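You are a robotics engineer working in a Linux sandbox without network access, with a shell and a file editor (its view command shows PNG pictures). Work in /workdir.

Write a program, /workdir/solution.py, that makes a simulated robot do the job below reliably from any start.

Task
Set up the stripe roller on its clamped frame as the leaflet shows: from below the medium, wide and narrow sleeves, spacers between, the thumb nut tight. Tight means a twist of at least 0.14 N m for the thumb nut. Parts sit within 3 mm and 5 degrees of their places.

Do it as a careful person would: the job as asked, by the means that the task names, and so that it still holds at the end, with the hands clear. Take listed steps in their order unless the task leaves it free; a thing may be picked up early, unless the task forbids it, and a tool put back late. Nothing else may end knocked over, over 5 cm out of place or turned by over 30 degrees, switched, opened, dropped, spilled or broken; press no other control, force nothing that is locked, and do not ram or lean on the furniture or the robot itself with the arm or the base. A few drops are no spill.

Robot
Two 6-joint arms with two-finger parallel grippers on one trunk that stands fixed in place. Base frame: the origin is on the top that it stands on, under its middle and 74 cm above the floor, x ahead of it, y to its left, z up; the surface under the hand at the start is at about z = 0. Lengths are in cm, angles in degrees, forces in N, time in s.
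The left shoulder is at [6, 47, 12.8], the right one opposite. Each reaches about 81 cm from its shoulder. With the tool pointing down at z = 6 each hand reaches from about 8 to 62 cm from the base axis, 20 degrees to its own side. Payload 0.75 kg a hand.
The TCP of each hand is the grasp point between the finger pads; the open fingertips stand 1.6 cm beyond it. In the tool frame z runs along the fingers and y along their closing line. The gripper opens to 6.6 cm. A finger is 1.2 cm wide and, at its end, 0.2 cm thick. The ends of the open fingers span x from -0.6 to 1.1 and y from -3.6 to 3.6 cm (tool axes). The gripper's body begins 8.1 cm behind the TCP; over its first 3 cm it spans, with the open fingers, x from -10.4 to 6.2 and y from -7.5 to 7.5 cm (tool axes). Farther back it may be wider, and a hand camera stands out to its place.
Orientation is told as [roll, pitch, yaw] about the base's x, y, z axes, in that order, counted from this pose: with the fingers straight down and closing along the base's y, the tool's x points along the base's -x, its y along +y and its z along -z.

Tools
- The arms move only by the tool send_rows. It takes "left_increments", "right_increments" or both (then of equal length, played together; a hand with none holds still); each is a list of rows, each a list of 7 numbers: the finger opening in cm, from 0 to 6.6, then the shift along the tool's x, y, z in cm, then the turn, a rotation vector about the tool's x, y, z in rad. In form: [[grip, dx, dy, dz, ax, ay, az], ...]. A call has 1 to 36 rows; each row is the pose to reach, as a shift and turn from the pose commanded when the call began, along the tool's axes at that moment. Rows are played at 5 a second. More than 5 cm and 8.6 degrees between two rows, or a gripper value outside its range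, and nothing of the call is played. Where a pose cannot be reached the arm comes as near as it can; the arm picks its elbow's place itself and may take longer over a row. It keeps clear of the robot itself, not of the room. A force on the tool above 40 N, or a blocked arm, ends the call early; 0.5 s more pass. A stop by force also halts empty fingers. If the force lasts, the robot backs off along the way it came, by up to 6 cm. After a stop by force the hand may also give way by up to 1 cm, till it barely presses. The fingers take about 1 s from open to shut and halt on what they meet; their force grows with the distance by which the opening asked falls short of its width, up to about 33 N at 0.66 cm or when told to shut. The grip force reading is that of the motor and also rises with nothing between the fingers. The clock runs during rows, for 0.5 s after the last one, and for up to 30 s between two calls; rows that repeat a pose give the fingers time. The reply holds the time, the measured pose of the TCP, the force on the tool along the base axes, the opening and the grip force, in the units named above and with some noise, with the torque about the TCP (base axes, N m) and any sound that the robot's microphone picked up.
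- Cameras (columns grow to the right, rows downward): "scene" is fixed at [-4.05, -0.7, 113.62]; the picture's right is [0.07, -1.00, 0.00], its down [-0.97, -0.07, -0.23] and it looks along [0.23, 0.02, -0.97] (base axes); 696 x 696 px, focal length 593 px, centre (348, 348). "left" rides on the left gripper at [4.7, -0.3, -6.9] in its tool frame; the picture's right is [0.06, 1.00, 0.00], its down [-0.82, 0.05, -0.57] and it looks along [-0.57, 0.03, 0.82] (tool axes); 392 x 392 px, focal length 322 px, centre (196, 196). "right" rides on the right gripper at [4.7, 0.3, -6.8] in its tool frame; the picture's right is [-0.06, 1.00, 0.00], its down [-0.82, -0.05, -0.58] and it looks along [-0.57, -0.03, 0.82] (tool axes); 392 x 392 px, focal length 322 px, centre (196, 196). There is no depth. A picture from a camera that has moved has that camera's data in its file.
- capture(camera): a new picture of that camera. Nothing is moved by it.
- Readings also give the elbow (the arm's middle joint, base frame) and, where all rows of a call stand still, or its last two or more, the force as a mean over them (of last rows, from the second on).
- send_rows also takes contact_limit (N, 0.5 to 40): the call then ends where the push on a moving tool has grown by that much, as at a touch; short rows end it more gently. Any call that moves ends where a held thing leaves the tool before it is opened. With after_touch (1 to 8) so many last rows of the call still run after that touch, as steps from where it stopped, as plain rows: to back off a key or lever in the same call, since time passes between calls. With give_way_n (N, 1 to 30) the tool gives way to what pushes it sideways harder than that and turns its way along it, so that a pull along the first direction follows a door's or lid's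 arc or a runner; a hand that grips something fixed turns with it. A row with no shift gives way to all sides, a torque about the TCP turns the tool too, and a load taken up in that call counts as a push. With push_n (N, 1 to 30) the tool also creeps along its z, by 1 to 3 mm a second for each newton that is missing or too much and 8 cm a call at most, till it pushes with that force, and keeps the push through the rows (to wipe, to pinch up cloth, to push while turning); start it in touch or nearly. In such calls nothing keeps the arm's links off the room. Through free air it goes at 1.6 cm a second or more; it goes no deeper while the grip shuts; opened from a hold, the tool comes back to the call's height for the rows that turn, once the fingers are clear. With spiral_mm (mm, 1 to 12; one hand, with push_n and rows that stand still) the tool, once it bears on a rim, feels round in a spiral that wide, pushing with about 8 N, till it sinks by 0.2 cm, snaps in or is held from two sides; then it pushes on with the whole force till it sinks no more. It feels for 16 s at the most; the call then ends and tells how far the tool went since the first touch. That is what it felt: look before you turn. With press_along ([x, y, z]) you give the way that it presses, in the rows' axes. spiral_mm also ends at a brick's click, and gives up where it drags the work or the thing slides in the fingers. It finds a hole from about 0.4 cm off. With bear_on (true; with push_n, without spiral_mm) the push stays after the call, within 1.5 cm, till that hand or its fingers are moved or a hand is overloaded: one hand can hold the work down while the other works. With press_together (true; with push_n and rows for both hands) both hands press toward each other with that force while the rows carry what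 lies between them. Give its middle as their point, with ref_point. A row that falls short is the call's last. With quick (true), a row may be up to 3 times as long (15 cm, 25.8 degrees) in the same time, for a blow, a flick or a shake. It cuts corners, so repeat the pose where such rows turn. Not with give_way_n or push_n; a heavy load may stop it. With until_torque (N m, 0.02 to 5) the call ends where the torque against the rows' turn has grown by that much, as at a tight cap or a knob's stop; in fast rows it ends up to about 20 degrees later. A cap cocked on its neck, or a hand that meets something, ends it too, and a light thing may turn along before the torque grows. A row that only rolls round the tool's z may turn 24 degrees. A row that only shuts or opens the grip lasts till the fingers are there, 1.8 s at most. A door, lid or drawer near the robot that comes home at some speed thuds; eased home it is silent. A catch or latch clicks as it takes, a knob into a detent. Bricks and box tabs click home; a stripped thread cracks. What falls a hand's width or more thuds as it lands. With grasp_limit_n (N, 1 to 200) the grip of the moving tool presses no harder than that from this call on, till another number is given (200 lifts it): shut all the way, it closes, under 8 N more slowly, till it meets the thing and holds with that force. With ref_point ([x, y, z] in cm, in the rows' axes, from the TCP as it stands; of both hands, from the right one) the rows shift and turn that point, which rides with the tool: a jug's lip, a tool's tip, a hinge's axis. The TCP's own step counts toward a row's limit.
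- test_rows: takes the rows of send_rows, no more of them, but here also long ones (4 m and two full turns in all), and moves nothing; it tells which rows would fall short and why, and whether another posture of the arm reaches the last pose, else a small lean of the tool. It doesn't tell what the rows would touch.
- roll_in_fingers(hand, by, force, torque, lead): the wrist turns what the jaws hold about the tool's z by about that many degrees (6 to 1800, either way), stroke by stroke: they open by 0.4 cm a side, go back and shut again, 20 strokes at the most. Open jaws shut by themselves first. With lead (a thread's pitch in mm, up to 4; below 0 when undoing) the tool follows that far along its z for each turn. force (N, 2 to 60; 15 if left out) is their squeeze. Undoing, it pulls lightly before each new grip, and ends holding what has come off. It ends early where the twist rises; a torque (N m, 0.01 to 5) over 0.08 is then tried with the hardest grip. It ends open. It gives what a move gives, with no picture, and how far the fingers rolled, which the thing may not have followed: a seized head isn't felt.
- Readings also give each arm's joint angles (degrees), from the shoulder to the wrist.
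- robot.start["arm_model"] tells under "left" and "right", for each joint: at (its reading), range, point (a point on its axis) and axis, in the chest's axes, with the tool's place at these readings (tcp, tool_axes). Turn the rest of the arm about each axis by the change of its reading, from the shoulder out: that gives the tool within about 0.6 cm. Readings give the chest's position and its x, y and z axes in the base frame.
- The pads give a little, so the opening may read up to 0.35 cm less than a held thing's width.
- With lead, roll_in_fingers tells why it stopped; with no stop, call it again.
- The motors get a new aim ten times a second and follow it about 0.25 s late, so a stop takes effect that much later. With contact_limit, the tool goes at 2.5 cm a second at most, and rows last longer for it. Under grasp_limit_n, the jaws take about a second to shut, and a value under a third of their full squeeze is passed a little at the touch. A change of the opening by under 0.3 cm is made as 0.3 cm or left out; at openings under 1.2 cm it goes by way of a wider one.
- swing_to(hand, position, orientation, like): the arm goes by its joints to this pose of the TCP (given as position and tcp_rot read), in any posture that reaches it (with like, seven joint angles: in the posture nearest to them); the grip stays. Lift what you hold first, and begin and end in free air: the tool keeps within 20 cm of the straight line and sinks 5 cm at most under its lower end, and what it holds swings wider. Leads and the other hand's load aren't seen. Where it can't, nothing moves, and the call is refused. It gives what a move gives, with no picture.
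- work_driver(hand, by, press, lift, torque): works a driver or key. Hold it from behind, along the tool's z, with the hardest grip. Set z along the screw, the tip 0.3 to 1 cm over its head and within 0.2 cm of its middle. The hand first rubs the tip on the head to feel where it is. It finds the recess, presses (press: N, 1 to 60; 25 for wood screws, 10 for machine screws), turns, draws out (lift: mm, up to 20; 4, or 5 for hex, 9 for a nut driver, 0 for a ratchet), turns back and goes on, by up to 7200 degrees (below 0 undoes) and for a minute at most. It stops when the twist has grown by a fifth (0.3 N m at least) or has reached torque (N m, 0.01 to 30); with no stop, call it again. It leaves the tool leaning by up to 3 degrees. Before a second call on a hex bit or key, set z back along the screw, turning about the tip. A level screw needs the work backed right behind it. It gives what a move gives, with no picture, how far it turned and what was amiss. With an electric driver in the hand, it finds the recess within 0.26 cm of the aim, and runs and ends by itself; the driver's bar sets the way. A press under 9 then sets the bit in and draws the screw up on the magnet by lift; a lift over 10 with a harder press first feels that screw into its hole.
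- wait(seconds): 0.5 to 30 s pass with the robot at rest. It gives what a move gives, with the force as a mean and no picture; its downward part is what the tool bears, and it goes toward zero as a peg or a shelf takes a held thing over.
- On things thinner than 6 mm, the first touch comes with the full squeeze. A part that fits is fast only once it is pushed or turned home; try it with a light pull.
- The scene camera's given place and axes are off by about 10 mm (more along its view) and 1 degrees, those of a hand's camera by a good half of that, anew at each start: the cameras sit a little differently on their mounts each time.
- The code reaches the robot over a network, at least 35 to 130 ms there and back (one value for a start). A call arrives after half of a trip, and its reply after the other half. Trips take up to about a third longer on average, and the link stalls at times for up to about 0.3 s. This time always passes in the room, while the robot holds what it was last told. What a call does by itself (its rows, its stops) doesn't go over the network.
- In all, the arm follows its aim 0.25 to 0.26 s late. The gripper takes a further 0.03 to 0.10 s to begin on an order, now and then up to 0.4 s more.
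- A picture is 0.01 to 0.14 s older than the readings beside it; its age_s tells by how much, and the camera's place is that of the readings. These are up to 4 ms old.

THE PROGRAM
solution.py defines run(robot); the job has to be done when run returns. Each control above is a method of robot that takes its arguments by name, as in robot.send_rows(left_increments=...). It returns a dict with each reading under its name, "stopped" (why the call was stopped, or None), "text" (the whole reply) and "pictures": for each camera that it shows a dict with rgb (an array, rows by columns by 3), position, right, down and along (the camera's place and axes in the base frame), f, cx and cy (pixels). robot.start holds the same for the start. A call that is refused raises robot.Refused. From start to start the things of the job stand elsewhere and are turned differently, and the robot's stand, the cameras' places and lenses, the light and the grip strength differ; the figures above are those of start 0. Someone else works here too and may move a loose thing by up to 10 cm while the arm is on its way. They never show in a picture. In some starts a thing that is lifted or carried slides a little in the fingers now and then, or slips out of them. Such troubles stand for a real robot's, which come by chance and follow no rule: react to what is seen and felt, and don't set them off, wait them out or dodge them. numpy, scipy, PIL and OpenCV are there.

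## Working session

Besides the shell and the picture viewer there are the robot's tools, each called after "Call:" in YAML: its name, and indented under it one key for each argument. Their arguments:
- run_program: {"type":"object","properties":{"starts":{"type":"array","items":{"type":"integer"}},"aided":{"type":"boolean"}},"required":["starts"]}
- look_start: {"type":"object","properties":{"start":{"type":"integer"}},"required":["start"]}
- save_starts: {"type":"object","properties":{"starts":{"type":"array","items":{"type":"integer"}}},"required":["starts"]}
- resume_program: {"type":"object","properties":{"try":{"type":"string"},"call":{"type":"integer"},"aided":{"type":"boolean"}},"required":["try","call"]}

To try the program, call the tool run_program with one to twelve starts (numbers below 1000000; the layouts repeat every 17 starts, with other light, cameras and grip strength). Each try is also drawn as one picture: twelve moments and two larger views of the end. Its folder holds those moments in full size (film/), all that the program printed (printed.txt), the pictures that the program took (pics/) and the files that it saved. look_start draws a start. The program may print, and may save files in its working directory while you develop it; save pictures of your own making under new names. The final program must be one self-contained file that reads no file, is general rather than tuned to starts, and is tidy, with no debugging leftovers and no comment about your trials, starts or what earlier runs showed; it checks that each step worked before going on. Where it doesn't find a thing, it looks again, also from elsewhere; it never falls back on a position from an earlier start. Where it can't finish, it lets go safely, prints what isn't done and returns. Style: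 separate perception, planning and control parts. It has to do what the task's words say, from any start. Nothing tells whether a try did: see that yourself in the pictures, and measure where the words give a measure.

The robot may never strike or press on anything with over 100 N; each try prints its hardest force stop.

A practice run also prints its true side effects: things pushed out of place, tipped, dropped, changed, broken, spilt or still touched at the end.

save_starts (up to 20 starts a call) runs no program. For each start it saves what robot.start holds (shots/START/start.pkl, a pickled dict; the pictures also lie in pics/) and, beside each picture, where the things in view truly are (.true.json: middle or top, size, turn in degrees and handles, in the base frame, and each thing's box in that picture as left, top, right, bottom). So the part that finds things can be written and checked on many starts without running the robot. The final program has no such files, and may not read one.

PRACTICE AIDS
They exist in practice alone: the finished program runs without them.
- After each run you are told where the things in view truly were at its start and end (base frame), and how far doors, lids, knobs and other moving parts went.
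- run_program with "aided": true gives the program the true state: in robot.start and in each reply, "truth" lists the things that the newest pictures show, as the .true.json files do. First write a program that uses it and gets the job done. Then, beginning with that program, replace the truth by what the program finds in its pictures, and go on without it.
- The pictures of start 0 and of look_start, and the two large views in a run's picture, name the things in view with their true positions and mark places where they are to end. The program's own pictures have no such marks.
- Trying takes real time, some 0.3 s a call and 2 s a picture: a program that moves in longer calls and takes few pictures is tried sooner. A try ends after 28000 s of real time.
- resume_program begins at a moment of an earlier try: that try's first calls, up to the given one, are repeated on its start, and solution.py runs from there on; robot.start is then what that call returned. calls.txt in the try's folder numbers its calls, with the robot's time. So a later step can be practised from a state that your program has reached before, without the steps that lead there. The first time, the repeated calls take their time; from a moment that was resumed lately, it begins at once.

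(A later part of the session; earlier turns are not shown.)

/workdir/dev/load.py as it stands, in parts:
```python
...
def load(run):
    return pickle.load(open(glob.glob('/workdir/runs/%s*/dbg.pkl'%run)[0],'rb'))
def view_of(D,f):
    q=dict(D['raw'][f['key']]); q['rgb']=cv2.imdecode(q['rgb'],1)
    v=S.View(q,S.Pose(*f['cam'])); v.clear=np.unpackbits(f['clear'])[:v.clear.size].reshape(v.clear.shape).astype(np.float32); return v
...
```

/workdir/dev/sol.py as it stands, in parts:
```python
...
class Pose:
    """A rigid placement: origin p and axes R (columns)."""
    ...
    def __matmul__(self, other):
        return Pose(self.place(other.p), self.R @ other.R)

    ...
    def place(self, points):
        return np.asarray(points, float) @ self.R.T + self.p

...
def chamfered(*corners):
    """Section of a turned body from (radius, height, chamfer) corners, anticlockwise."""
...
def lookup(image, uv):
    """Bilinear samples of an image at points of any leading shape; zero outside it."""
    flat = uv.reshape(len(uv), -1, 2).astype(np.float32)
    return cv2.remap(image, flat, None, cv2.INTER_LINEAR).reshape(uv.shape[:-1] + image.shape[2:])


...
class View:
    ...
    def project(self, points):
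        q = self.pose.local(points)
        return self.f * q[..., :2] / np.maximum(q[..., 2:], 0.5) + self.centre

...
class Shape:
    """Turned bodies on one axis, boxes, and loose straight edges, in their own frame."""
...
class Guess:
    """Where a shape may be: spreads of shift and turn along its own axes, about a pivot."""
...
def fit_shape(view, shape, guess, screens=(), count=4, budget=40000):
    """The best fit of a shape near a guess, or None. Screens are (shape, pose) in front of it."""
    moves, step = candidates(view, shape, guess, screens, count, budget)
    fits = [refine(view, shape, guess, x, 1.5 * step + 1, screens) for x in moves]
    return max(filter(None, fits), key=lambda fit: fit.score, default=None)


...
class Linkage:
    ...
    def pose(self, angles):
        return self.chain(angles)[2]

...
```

```bash
cd /workdir/runs; grep -v "fit \|grip\[" 017_start0/printed.txt | sed 's/, None, / /; s/\[(\[30.5, -2.0, / /' | cut -c1-210 | head -75
```

```text
     mv[420] l n4 go err [-0.17  0.21  0.11] [-0.3 -0.6 -0.3] lead [-0.01  0.27  0.37] F [ 1.1 -1.3  0.6] w 3.96
   start  19.5] [18.7, 20.3])] read [30.31 -0.97 20.37] w 2.64 gf 33.4 spin 1 [ 4.6  6.2 -0.7] [-0.03 -0.14 -0.08] t 630
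   eased  19.5] [18.7, 20.3])] read [30.31 -0.97 20.37] w 2.64 gf 33.3 spin 1 [ 4.2  6.1 -0.4] [-0.01 -0.14 -0.11] t 631
   first  19.4] [18.6, 20.2])] read [30.07 -1.78 20.3 ] w 2.64 gf 32.9 spin 164 [ -4.5 -10.   -2.5] [ 0.   -0.13  0.04] t 634
   pull 0.5  19.4] [18.6, 20.2])] read [30.06 -1.78 20.31] w 2.64 gf 33.0 spin 164 [ -3.6  -7.7 -10.1] [ 0.1  -0.16  0.08] t 636
   pull 1.0  19.4] [18.6, 20.2])] read [30.06 -1.78 20.31] w 2.64 gf 32.8 spin 165 [ -3.1  -7.8 -15.6] [ 0.07 -0.13  0.  ] t 637
   pull 1.4  19.4] [18.6, 20.2])] read [30.07 -1.77 20.32] w 2.64 gf 32.8 spin 165 [ -4.5  -8.3 -19. ] [ 0.02 -0.18  0.06] t 638
   back  19.4] [18.6, 20.2])] read [30.07 -1.76 20.32] w 2.64 gf 33.0 spin 165 [-0.8 -3.8  2.6] [-0.26  0.13 -0.01] t 639
   open  19.4] [18.6, 20.2])] read [30.11 -1.29 20.36] w 4.64 gf 0.1 spin 165 [ 1.1  2.2 -0.1] [-0.03  0.01 -0.02] t 640
   see nut mid [-0.23  0.02  1.29] cap top [0.01 0.03 2.09] axis [  0.57  -1.02 -57.28]  19.4], 0)]
   see nut mid [-0.06 -0.17  1.34] cap top [ 0.19 -0.14  2.23] axis [ -0.07   1.41 -57.28]  19.4], 0)]
axis at [-0.15 -0.08  1.31]
     mv[431] r n1 settle err [ 0.01 -0.12 -0.01] [-0.3  0.1  0.4] lead [ 0.57 -0.17  0.36] F [1.6 4.4 0.4] w 4.64
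     mv[432] r n1 settle err [-0.05 -0.11  0.03] [-0.1 -0.2  0.3] lead [0.15 0.19 0.34] F [1.6 3.4 1.3] w 4.64
     mv[433] r n1 settle err [-0.07 -0.05  0.08] [ 0.1 -0.1 -0. ] lead [ 0.82  0.26 -0.2 ] F [-2.4 -4.4 -2. ] w 4.64
     mv[434] r n1 settle err [-0.04 -0.08  0.35] [ 0.3  0.  -0.1] lead [ 0.8   0.23 -0.48] F [-3.1 -3.7 -1.5] w 4.64
     mv[435] r n1 settle err [-0.02 -0.12 -0.01] [-0.1  0.1 -0.2] lead [ 0.2   0.29 -0.75] F [1.4 1.  0.8] w 4.64
   see nut mid [-0.29 -0.08  1.36] cap top [-0.03 -0.06  2.25] axis [ -0.91   1.37 -57.27]  19.4], 0)]
     mv[437] r n1 go err [-0.07 -0.11  0.05] [-0.4  0.2  0.1] lead [0.13 0.13 0.31] F [2.5 4.4 1.6] w 4.64
     mv[438] r n1 go err [ 0.   -0.05  0.1 ] [-0.1 -0.1  0.1] lead [0.13 0.18 0.22] F [2.7 4.2 0.9] w 4.64
     mv[439] r n1 go err [-0.02 -0.06  0.14] [ 0.2 -0.3  0.1] lead [0.16 0.24 0.07] F [2.1 3.  3. ] w 4.64
     mv[440] r n1 go err [ 0.05 -0.08  0.4 ] [ 0.7 -0.2 -0.1] lead [ 0.58  0.14 -1.08] F [2.3 2.5 8.1] w 4.64
     mv[441] r n1 go err [ 0.04 -0.09  0.71] [ 0.6 -0.1 -0.2] lead [ 0.07  0.28 -1.48] F [ 2.9  3.3 10.1] w 4.64
   touch  19.4] [18.6, 20.2])] read [30.11 -1.59 19.67] w 4.64 gf 0.3 spin -15 [ 2.9  3.3 10.1] [-0.08 -0.07  0.02] t 653
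   see nut mid [-0.39  0.01  0.57] cap top [-0.1  -0.03  1.49] axis [ -1.48   0.97 -57.27]  19.4], 0)]
     mv[443] r n1 settle err [-0.06 -0.11 -0.03] [ 0.1 -0.1 -0.2] lead [ 0.26  0.63 -0.34] F [-1.5 -3.4 -1.6] w 4.64
     mv[444] r n1 settle err [-0.05 -0.08  0.15] [ 0.1 -0.2 -0.1] lead [ 0.71  0.28 -0.28] F [-2.3 -2.9 -1.7] w 4.64
   see nut mid [-0.05 -0.04  1.2 ] cap top [ 0.17 -0.02  2.04] axis [  1.01  -1.4  -57.27]  19.4], 0)]
   shut  19.4] [18.6, 20.2])] read [30.03 -1.5  20.3 ] w 2.64 gf 11.9 spin -165 [-1.8  1.  -1. ] [ 0.02 -0.02  0.  ] t 660
   stroke 0  19.3] [18.5, 20.2])] read [30.11 -1.53 20.24] w 2.64 gf 15.5 spin 164 [-2.5 -2.5  0.5] [ 0.1  -0.15  0.06] t 668
   see nut mid [-0.14 -0.12  1.1 ] cap top [ 0.08 -0.1   1.86] axis [ -0.18  -1.08 -57.29]  19.3], 0)]
   shut  19.3] [18.5, 20.2])] read [30.12 -1.38 20.13] w 2.64 gf 12.6 spin -165 [0.6 2.6 2.6] [-0.13 -0.01 -0.03] t 676
   stroke 1  19.3] [18.5, 20.1])] read [30.14 -1.37 20.06] w 2.64 gf 12.6 spin 164 [0.9 2.9 0.5] [ 0.   -0.19  0.06] t 684
   see nut mid [-0.17 -0.07  1.35] cap top [ 0.06 -0.05  2.  ] axis [  0.87  -1.45 -57.27]  19.3], 0)]
   shut  19.3] [18.5, 20.1])] read [30.16 -1.34 20.27] w 2.68 gf 12.1 spin -165 [ 1.3  2.3 -0.9] [0.04 0.02 0.01] t 691
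   stroke 2  19.2] [18.4, 20.0])] read [30.14 -1.32 20.12] w 2.64 gf 15.5 spin 164 [1. 3. 2.] [ 0.03 -0.23  0.07] t 700
   see nut mid [-0.25 -0.24  1.3 ] cap top [-0.02 -0.21  1.87] axis [  0.88  -1.37 -57.27]  19.2], 0)]
     mv[462] r n1 settle err [-0.58 -0.12  0.14] [-0.6 -0.   0.9] lead [0.22 0.1  0.16] F [2.5 5.1 0.4] w 4.64
     mv[463] r n1 settle err [-0.47 -0.01  0.34] [ 0.  -0.1  0.9] lead [ 0.83  0.33 -0.52] F [-1.8 -2.9 -2.6] w 4.64
     mv[464] r n1 settle err [0.06 0.13 0.41] [ 1.1 -0.2 -0.2] lead [ 0.75  0.17 -0.6 ] F [0.5 0.  1.3] w 4.64
     mv[465] r n1 settle err [ 0.02 -0.2   0.42] [ 0.2 -0.1 -0.3] lead [ 0.28  0.52 -0.56] F [-1.3 -3.1 -1.2] w 4.64
     mv[466] r n1 settle err [-0.08 -0.12  0.52] [ 0.3 -0.1 -0.1] lead [ 0.32  0.56 -0.65] F [-2.4 -4.2 -2.2] w 4.64
   shut  19.2] [18.4, 20.0])] read [30.07 -1.45 20.6 ] w 2.68 gf 12.3 spin -165 [-1.  -1.3  2.2] [-0.1   0.04 -0.01] t 712
   stroke 3  19.1] [18.3, 19.9])] read [30.11 -1.45 20.51] w 2.68 gf 12.9 spin 164 [-2.4 -3.1 -0.5] [-0.01 -0.09  0.06] t 720
   see nut mid [-0.28  0.1   1.62] cap top [-0.07  0.11  2.07] axis [  0.75  -1.41 -57.27]  19.1], 0)]
     mv[472] r n1 settle err [-0.04 -0.25 -0.12] [-0.7  0.3  0.1] lead [ 0.57 -0.15  0.34] F [2.8 5.4 1.7] w 4.60
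     mv[473] r n1 settle err [ 0.09 -0.14  0.2 ] [ 0.1 -0.1  0. ] lead [0.15 0.51 0.79] F [ 0.1  0.2 -0.7] w 4.60
     mv[474] r n1 settle err [0.02 0.11 0.22] [ 0.6 -0.3  0.2] lead [ 0.2   0.54 -0.33] F [ 0.1 -2.2 -0.8] w 4.60
     mv[475] r n1 settle err [-0.06 -0.03  0.21] [ 0.2 -0.1  0.1] lead [ 0.25  0.55 -0.36] F [-1.  -1.9 -1.1] w 4.60
     mv[476] r n1 settle err [-0.11 -0.01  0.22] [ 0.2 -0.1  0. ] lead [ 0.34  0.51 -0.34] F [-1.1 -1.  -1.1] w 4.60
   shut  19.1] [18.3, 19.9])] read [30.11 -1.43 20.35] w 2.68 gf 12.3 spin -165 [0.7 0.1 0. ] [0.   0.05 0.01] t 732
   stroke 4  19.0] [18.2, 19.8])] read [30.12 -1.43 20.3 ] w 2.68 gf 16.2 spin 164 [-1.8 -2.8 -0.6] [-0.01 -0.12  0.07] t 738
   see nut mid [-0.29  0.1   1.68] cap top [-0.07  0.1   2.04] axis [  1.84  -1.68 -57.24]  19.0], 0)]
     mv[482] r n1 settle err [-0.15 -0.27 -0.01] [-0.4  0.1  0.4] lead [ 0.61 -0.08  0.17] F [1.2 4.1 1.7] w 4.56
     mv[483] r n1 settle err [ 0.09 -0.04  0.67] [ 0.5 -0.5  0.3] lead [ 0.72  0.3  -0.67] F [-1.4 -3.8 -1.7] w 4.56
     mv[484] r n1 settle err [0.07 0.1  0.4 ] [ 0.7 -0.1  0.2] lead [ 0.08  0.31 -1.15] F [0.2 0.4 0.7] w 4.56
     mv[485] r n1 settle err [-0.05 -0.07  0.03] [-0.   0.1  0. ] lead [ 0.11  0.36 -1.01] F [1.2 0.8 0.5] w 4.56
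     mv[486] r n1 settle err [-0.02  0.11  0.25] [ 0.2 -0.2  0. ] lead [ 0.26  0.48 -0.58] F [-1.9 -4.2 -1.3] w 4.56
   shut  19.0] [18.2, 19.8])] read [30.23 -1.24 20.41] w 2.68 gf 13.2 spin -165 [ 1.6 -0.9  1.3] [-0.04 -0.03  0.06] t 750
   stroke 5  18.9] [18.1, 19.7])] read [30.13 -1.24 20.34] w 2.68 gf 12.6 spin 164 [-0.3 -0.7 -0.5] [-0.02 -0.08  0.08] t 756
   see nut mid [-0.28  0.16  1.75] cap top [-0.32  0.11  2.25] axis [  0.84  -1.85 -57.26]  18.9], 0)]
     mv[492] r n1 settle err [ 0.01 -0.11  0.03] [-0.3  0.2  0.3] lead [ 0.59 -0.08  0.34] F [2.  4.5 1.4] w 4.56
     mv[493] r n1 settle err [-0.01  0.01  0.01] [ 0.1 -0.3  0.4] lead [0.16 0.16 0.33] F [3.5 4.1 1.7] w 4.56
   shut  18.9] [18.1, 19.7])] read [30.04 -1.49 20.23] w 2.72 gf 12.4 spin -165 [2.  3.6 0.7] [-0.05  0.02  0.05] t 765
   [495] send_rows stopped=stopped in row 3 (right hand): the torque grew by the amount asked; the commanded pose is now the measured one | 
   stroke 6  18.9] [18.1, 19.7])] read [29.95 -1.55 20.22] w 2.72 gf 12.9 spin -154 [-0.7 -1.1 -0.2] [ 0.05 -0.06 -0.1 ] t 766
   see nut mid [ 0.07 -0.02  1.66] cap top [0.22 0.02 2.12] axis [  1.47  -1.7  -57.25]  18.9], 0)]
   see nut mid [-0.07 -0.13  1.67] cap top [ 0.14 -0.06  1.95] axis [ -0.54  -2.48 -57.24]  18.9], 0)]
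     mv[500] r n1 settle err [ 0.26  0.04 -0.31] [-0.1  0.2 -0.8] lead [ 0.3  -0.02 -0.16] F [-2.2 -3.5 -1.4] w 4.56
     mv[501] r n1 settle err [ 0.32  0.11 -0.42] [-0.1  0.2 -0.9] lead [-0.46 -0.26  0.42] F [2.2 4.4 2.1] w 4.56
     mv[502] r n1 settle err [-0.04 -0.03 -0.22] [-0.4 -0.1  0.2] lead [-0.41 -0.25  0.64] F [3.1 4.5 2.2] w 4.56
     mv[503] r n1 settle err [-0.07  0.02  0.32] [ 0.1 -0.1  0.3] lead [ 0.19 -0.24  0.89] F [-0.4  0.1 -1.4] w 4.56
     mv[504] r n1 settle err [0.05 0.02 0.01] [0.2 0.  0.2] lead [ 0.06 -0.39  0.54] F [2.3 5.2 1.5] w 4.56
   shut  18.9] [18.1, 19.7])] read [30.13 -1.45 20.1 ] w 2.68 gf 33.4 spin -101 [ 3.   5.9 -0.3] [-0.25  0.06 -0.13] t 775
   tighten  18.9] [18.1, 19.7])] read [30.13 -1.45 20.1 ] w 2.68 gf 32.7 spin -96 [2.1 6.3 0.7] [-0.16 -0.01  0.25] t 777
```

```bash
cd /workdir/dev; cat load.py; cat crop.py; python3 - <<'E'
import pickle,cv2,numpy as np
D=pickle.load(open('/workdir/runs/017_start0/dbg.pkl','rb'))
ks=[k for k in D['raw'] if k.startswith(('497','498','499','49'))]
print(list(D['raw']))
ims=[]
for k in list(D['raw'])[-3:-1]:
    im=cv2.imdecode(D['raw'][k]['rgb'],1)[...,::-1]
    im=(255*(im/255.)**0.6).astype(np.uint8)
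    ims.append(cv2.resize(im[120:320,90:290],None,fx=3,fy=3,interpolation=cv2.INTER_CUBIC))
cv2.imwrite('s.png',np.hstack(ims))
E
```

```text
import pickle,glob,numpy as np,cv2
import sol as S
def load(run):
    return pickle.load(open(glob.glob('/workdir/runs/%s*/dbg.pkl'%run)[0],'rb'))
def view_of(D,f):
    q=dict(D['raw'][f['key']]); q['rgb']=cv2.imdecode(q['rgb'],1)
    v=S.View(q,S.Pose(*f['cam'])); v.clear=np.unpackbits(f['clear'])[:v.clear.size].reshape(v.clear.shape).astype(np.float32); return v
def shape_of(d):
    s=S.Shape(); s.__dict__.update(d); return s
def screens_of(f): return [(shape_of(s),S.Pose(p,R)) for s,p,R in f['screens']]
def guess_of(f):
    g=f['guess']; return S.Guess(S.Pose(g[0],g[1]),*g[2:])
import sys; from load import *
out=[]
for a in sys.argv[1:]:
    run,n,x,y,s=a.split(','); D=load(run); k=min(D['raw'],key=lambda k:abs(int(k.split('_')[0])-int(n))); im=cv2.imdecode(D['raw'][k]['rgb'],1)[...,::-1]
    x,y,s=int(x),int(y),int(s); c=im[max(0,y-s):y+s,max(0,x-s):x+s].astype(np.float32); c=np.clip(255*((c-c.min())/(c.max()-c.min()))**.75,0,255).astype(np.uint8)
    out.append(cv2.resize(c,(392,392),interpolation=cv2.INTER_CUBIC))
cols=min(4,len(out))
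while len(out)%cols: out.append(out[0]*0)
cv2.imwrite('s.png',np.vstack([np.hstack(out[i:i+cols]) for i in range(0,len(out),cols)]))
['428_right', '430_right', '436_right', '442_right', '446_right', '451_right', '456_right', '461_right', '471_right', '481_right', '491_right', '496_right', '499_right', '521_right']
```

View /workdir/dev/s.png

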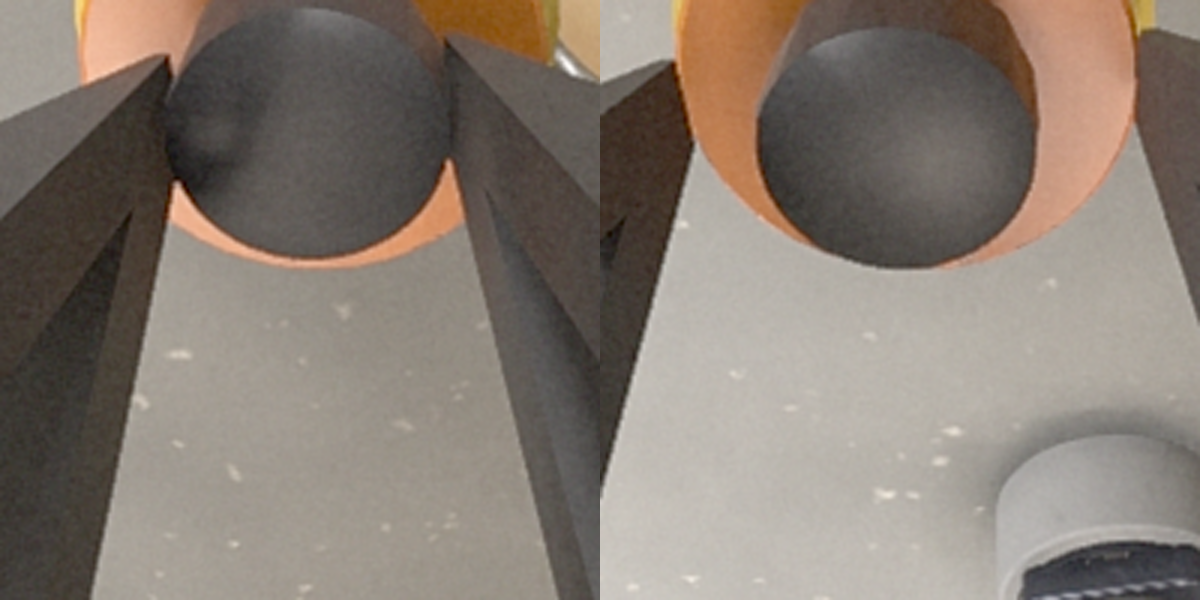

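```bash
cd /workdir/dev; cat > n1.py <<'E'
from load import *
from scipy.optimize import minimize
D=load('017')
F=D['fits']
pairs=[(F[i],F[i+1]) for i in range(0,len(F)-1,2)]
bott=dict(zip(['428','430','436','442','446','451','456','461','471','481','491','496','499','521'],[18.63]*5+[18.54,18.45,18.36,18.27,18.18,18.09,18.07,18.07,18.07]))
for a,b in pairs:
    if a['key'][:3]=='496': continue
    v=view_of(D,a); st=S.Pose(b['fit'][0],b['fit'][1]); out=[]
    base=bott[a['key'][:3]]
    def sc(r,h,far=None):
        ang=np.linspace(0,2*np.pi,90,endpoint=False)
        def pts(r): return v.project(st.place(np.column_stack([r*np.cos(ang),r*np.sin(ang),ang*0+base+h])))
        u0,u1=pts(r-0.02),pts(r+0.02)
        ok=S.lookup(v.clear,u0)>0.99
        return np.sqrt(np.linalg.norm(S.lookup(v.channels,u0)-S.lookup(v.channels,u1),axis=1))[ok].mean()
    g=[(sc(r,h),r,h) for r in np.arange(1.15,1.45,0.01) for h in np.arange(1.2,1.9,0.02)]
    print(a['key'],np.round(max(g),2))
E
python3 n1.py; python3 - <<'E'
import cv2,numpy as np
ims=[]
for f in ['014_start0/pics/493_left.png','014_start0/pics/489_left.png']:
    im=cv2.imread('/workdir/runs/'+f); im=(255*(im/255.)**0.55).astype(np.uint8)
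    ims.append(cv2.resize(im[120:240,140:260],None,fx=5,fy=5,interpolation=cv2.INTER_CUBIC))
cv2.imwrite('/workdir/dev/s.png',np.hstack(ims))
E
```

```text
428_right [1.16 1.3  1.34]
430_right [1.06 1.28 1.48]
436_right [1.09 1.3  1.42]
442_right [1.   1.32 1.42]
446_right [1.05 1.3  1.38]
451_right [1.15 1.31 1.34]
456_right [1.08 1.3  1.38]
461_right [1.13 1.3  1.38]
471_right [1.18 1.31 1.32]
481_right [1.12 1.3  1.36]
491_right [0.93 1.33 1.2 ]
499_right [1.3  1.32 1.34]
521_right [1.13 1.3  1.46]
```

View /workdir/dev/s.png

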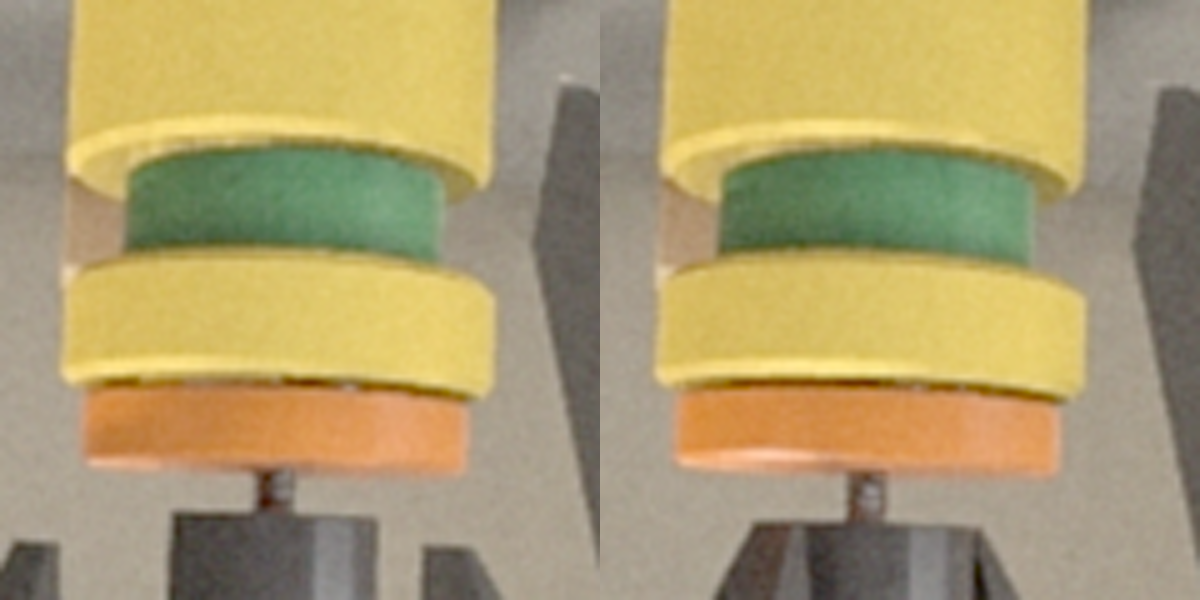

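```bash
cd /workdir/dev; python3 - <<'E'
from load import *
D=load('013')
ims=[]
sel=[f for f in D['fits'] if len(f['shape']['bodies'])==1 and f['shape']['bodies'][0][1]=='black' and f['fit']]
print([(f['key'],f['who']) for f in sel])
for f in [sel[1],sel[2],sel[6],sel[7]]:
    v=view_of(D,f); p=S.Pose(f['fit'][0],f['fit'][1]); c=v.project(p.place([0,0,.8])); r=int(v.f*2.1/np.linalg.norm(p.p-v.pose.p))
    im=cv2.getRectSubPix(v.rgb[...,::-1].copy(),(2*r,2*r),tuple(map(float,c))); im=np.clip(255*((im-im.min())/(np.percentile(im,95)-im.min()))**.6,0,255).astype(np.uint8)
    ims.append(cv2.resize(im,(380,380),interpolation=cv2.INTER_CUBIC))
cv2.imwrite('s.png',np.hstack(ims))
E
```

```text
[('379_left', 'sight_part'), ('381_left', 'sight_part'), ('387_left', 'sight_part'), ('390_left', 'sight_load'), ('392_left', 'sight_load'), ('402_right', 'sight_part'), ('405_right', 'sight_part'), ('411_right', 'sight_part'), ('419_right', 'sight_load'), ('424_right', 'sight_load'), ('425_left', 'offset_by_watcher'), ('427_right', 'sight_load'), ('428_left', 'offset_by_watcher'), ('433_right', 'sight_load'), ('434_left', 'offset_by_watcher'), ('439_right', 'sight_load'), ('440_left', 'offset_by_watcher'), ('442_right', 'sight_load'), ('443_left', 'offset_by_watcher')]
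```

View /workdir/dev/s.png

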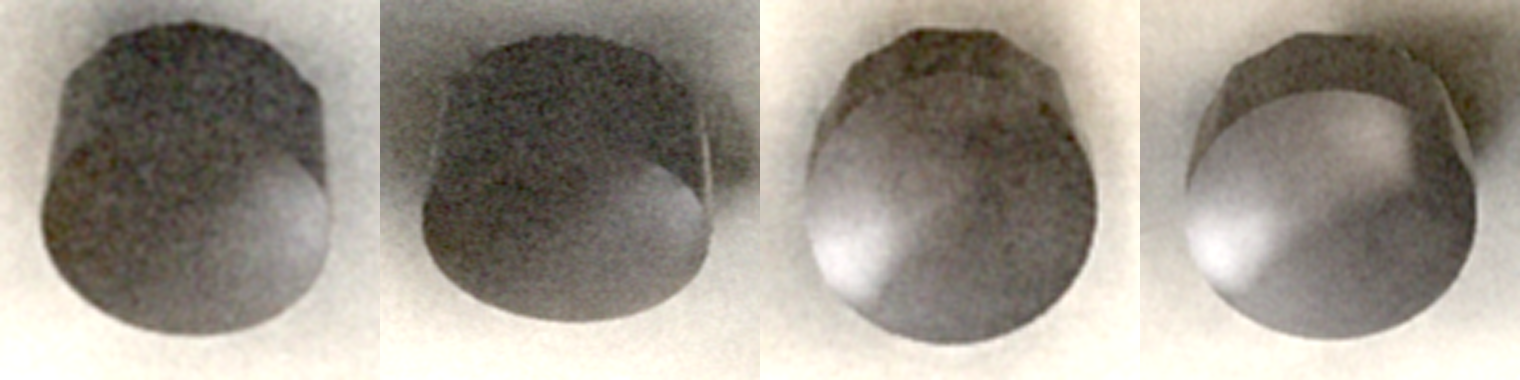

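```bash
cd /workdir/dev; cat > n2.py <<'E'
from load import *
D=load('017'); F=D['fits']
pairs=[(F[i],F[i+1]) for i in range(0,len(F)-1,2)]
bott=dict(zip(['428','430','436','442','446','451','456','461','471','481','491','496','499','521'],[18.63]*5+[18.54,18.45,18.36,18.27,18.18,18.09,18.07,18.07,18.07]))
V=[(view_of(D,a),a,b) for a,b in pairs if a['key'][:3] not in('496','491')]
for rb,rt,h in [(1.37,1.37,1.6),(1.37,1.37,1.3),(1.37,1.34,1.3),(1.37,1.32,1.3),(1.36,1.32,1.35),(1.36,1.31,1.4),(1.37,1.31,1.35),(1.37,1.33,1.25)]:
    sh=S.Shape([(S.chamfered((0,0,0),(rb,0,0),(rt,h,0),(0,h,0)),'black')]); e=[];s=[]
    for v,a,b in V:
        st=S.Pose(b['fit'][0],b['fit'][1]).__matmul__(S.Pose([0,0,bott[a['key'][:3]]]))
        f=S.fit_shape(v,sh,S.Guess(st,0.4,2*S.DEG),budget=3000)
        e.append((f.pose.p-st.p)@v.pose.R); s.append(f.support)
    print(rb,rt,h,np.mean(e,0).round(2),np.std(e,0).round(2),np.mean(s).round(3))
E
python3 n2.py
```

```text
1.37 1.37 1.6 [ 0.02 -0.12  0.66] [0.03 0.03 0.04] 0.73
1.37 1.37 1.3 [0.02 0.01 0.21] [0.03 0.03 0.03] 0.775
1.37 1.34 1.3 [0.02 0.03 0.12] [0.03 0.03 0.03] 0.849
1.37 1.32 1.3 [0.02 0.05 0.05] [0.03 0.03 0.03] 0.843
1.36 1.32 1.35 [0.02 0.03 0.09] [0.03 0.03 0.03] 0.836
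1.36 1.31 1.4 [0.02 0.01 0.13] [0.03 0.02 0.04] 0.784
1.37 1.31 1.35 [0.02 0.04 0.09] [0.03 0.02 0.03] 0.804
1.37 1.33 1.25 [0.02 0.07 0.01] [0.03 0.03 0.03] 0.844
```

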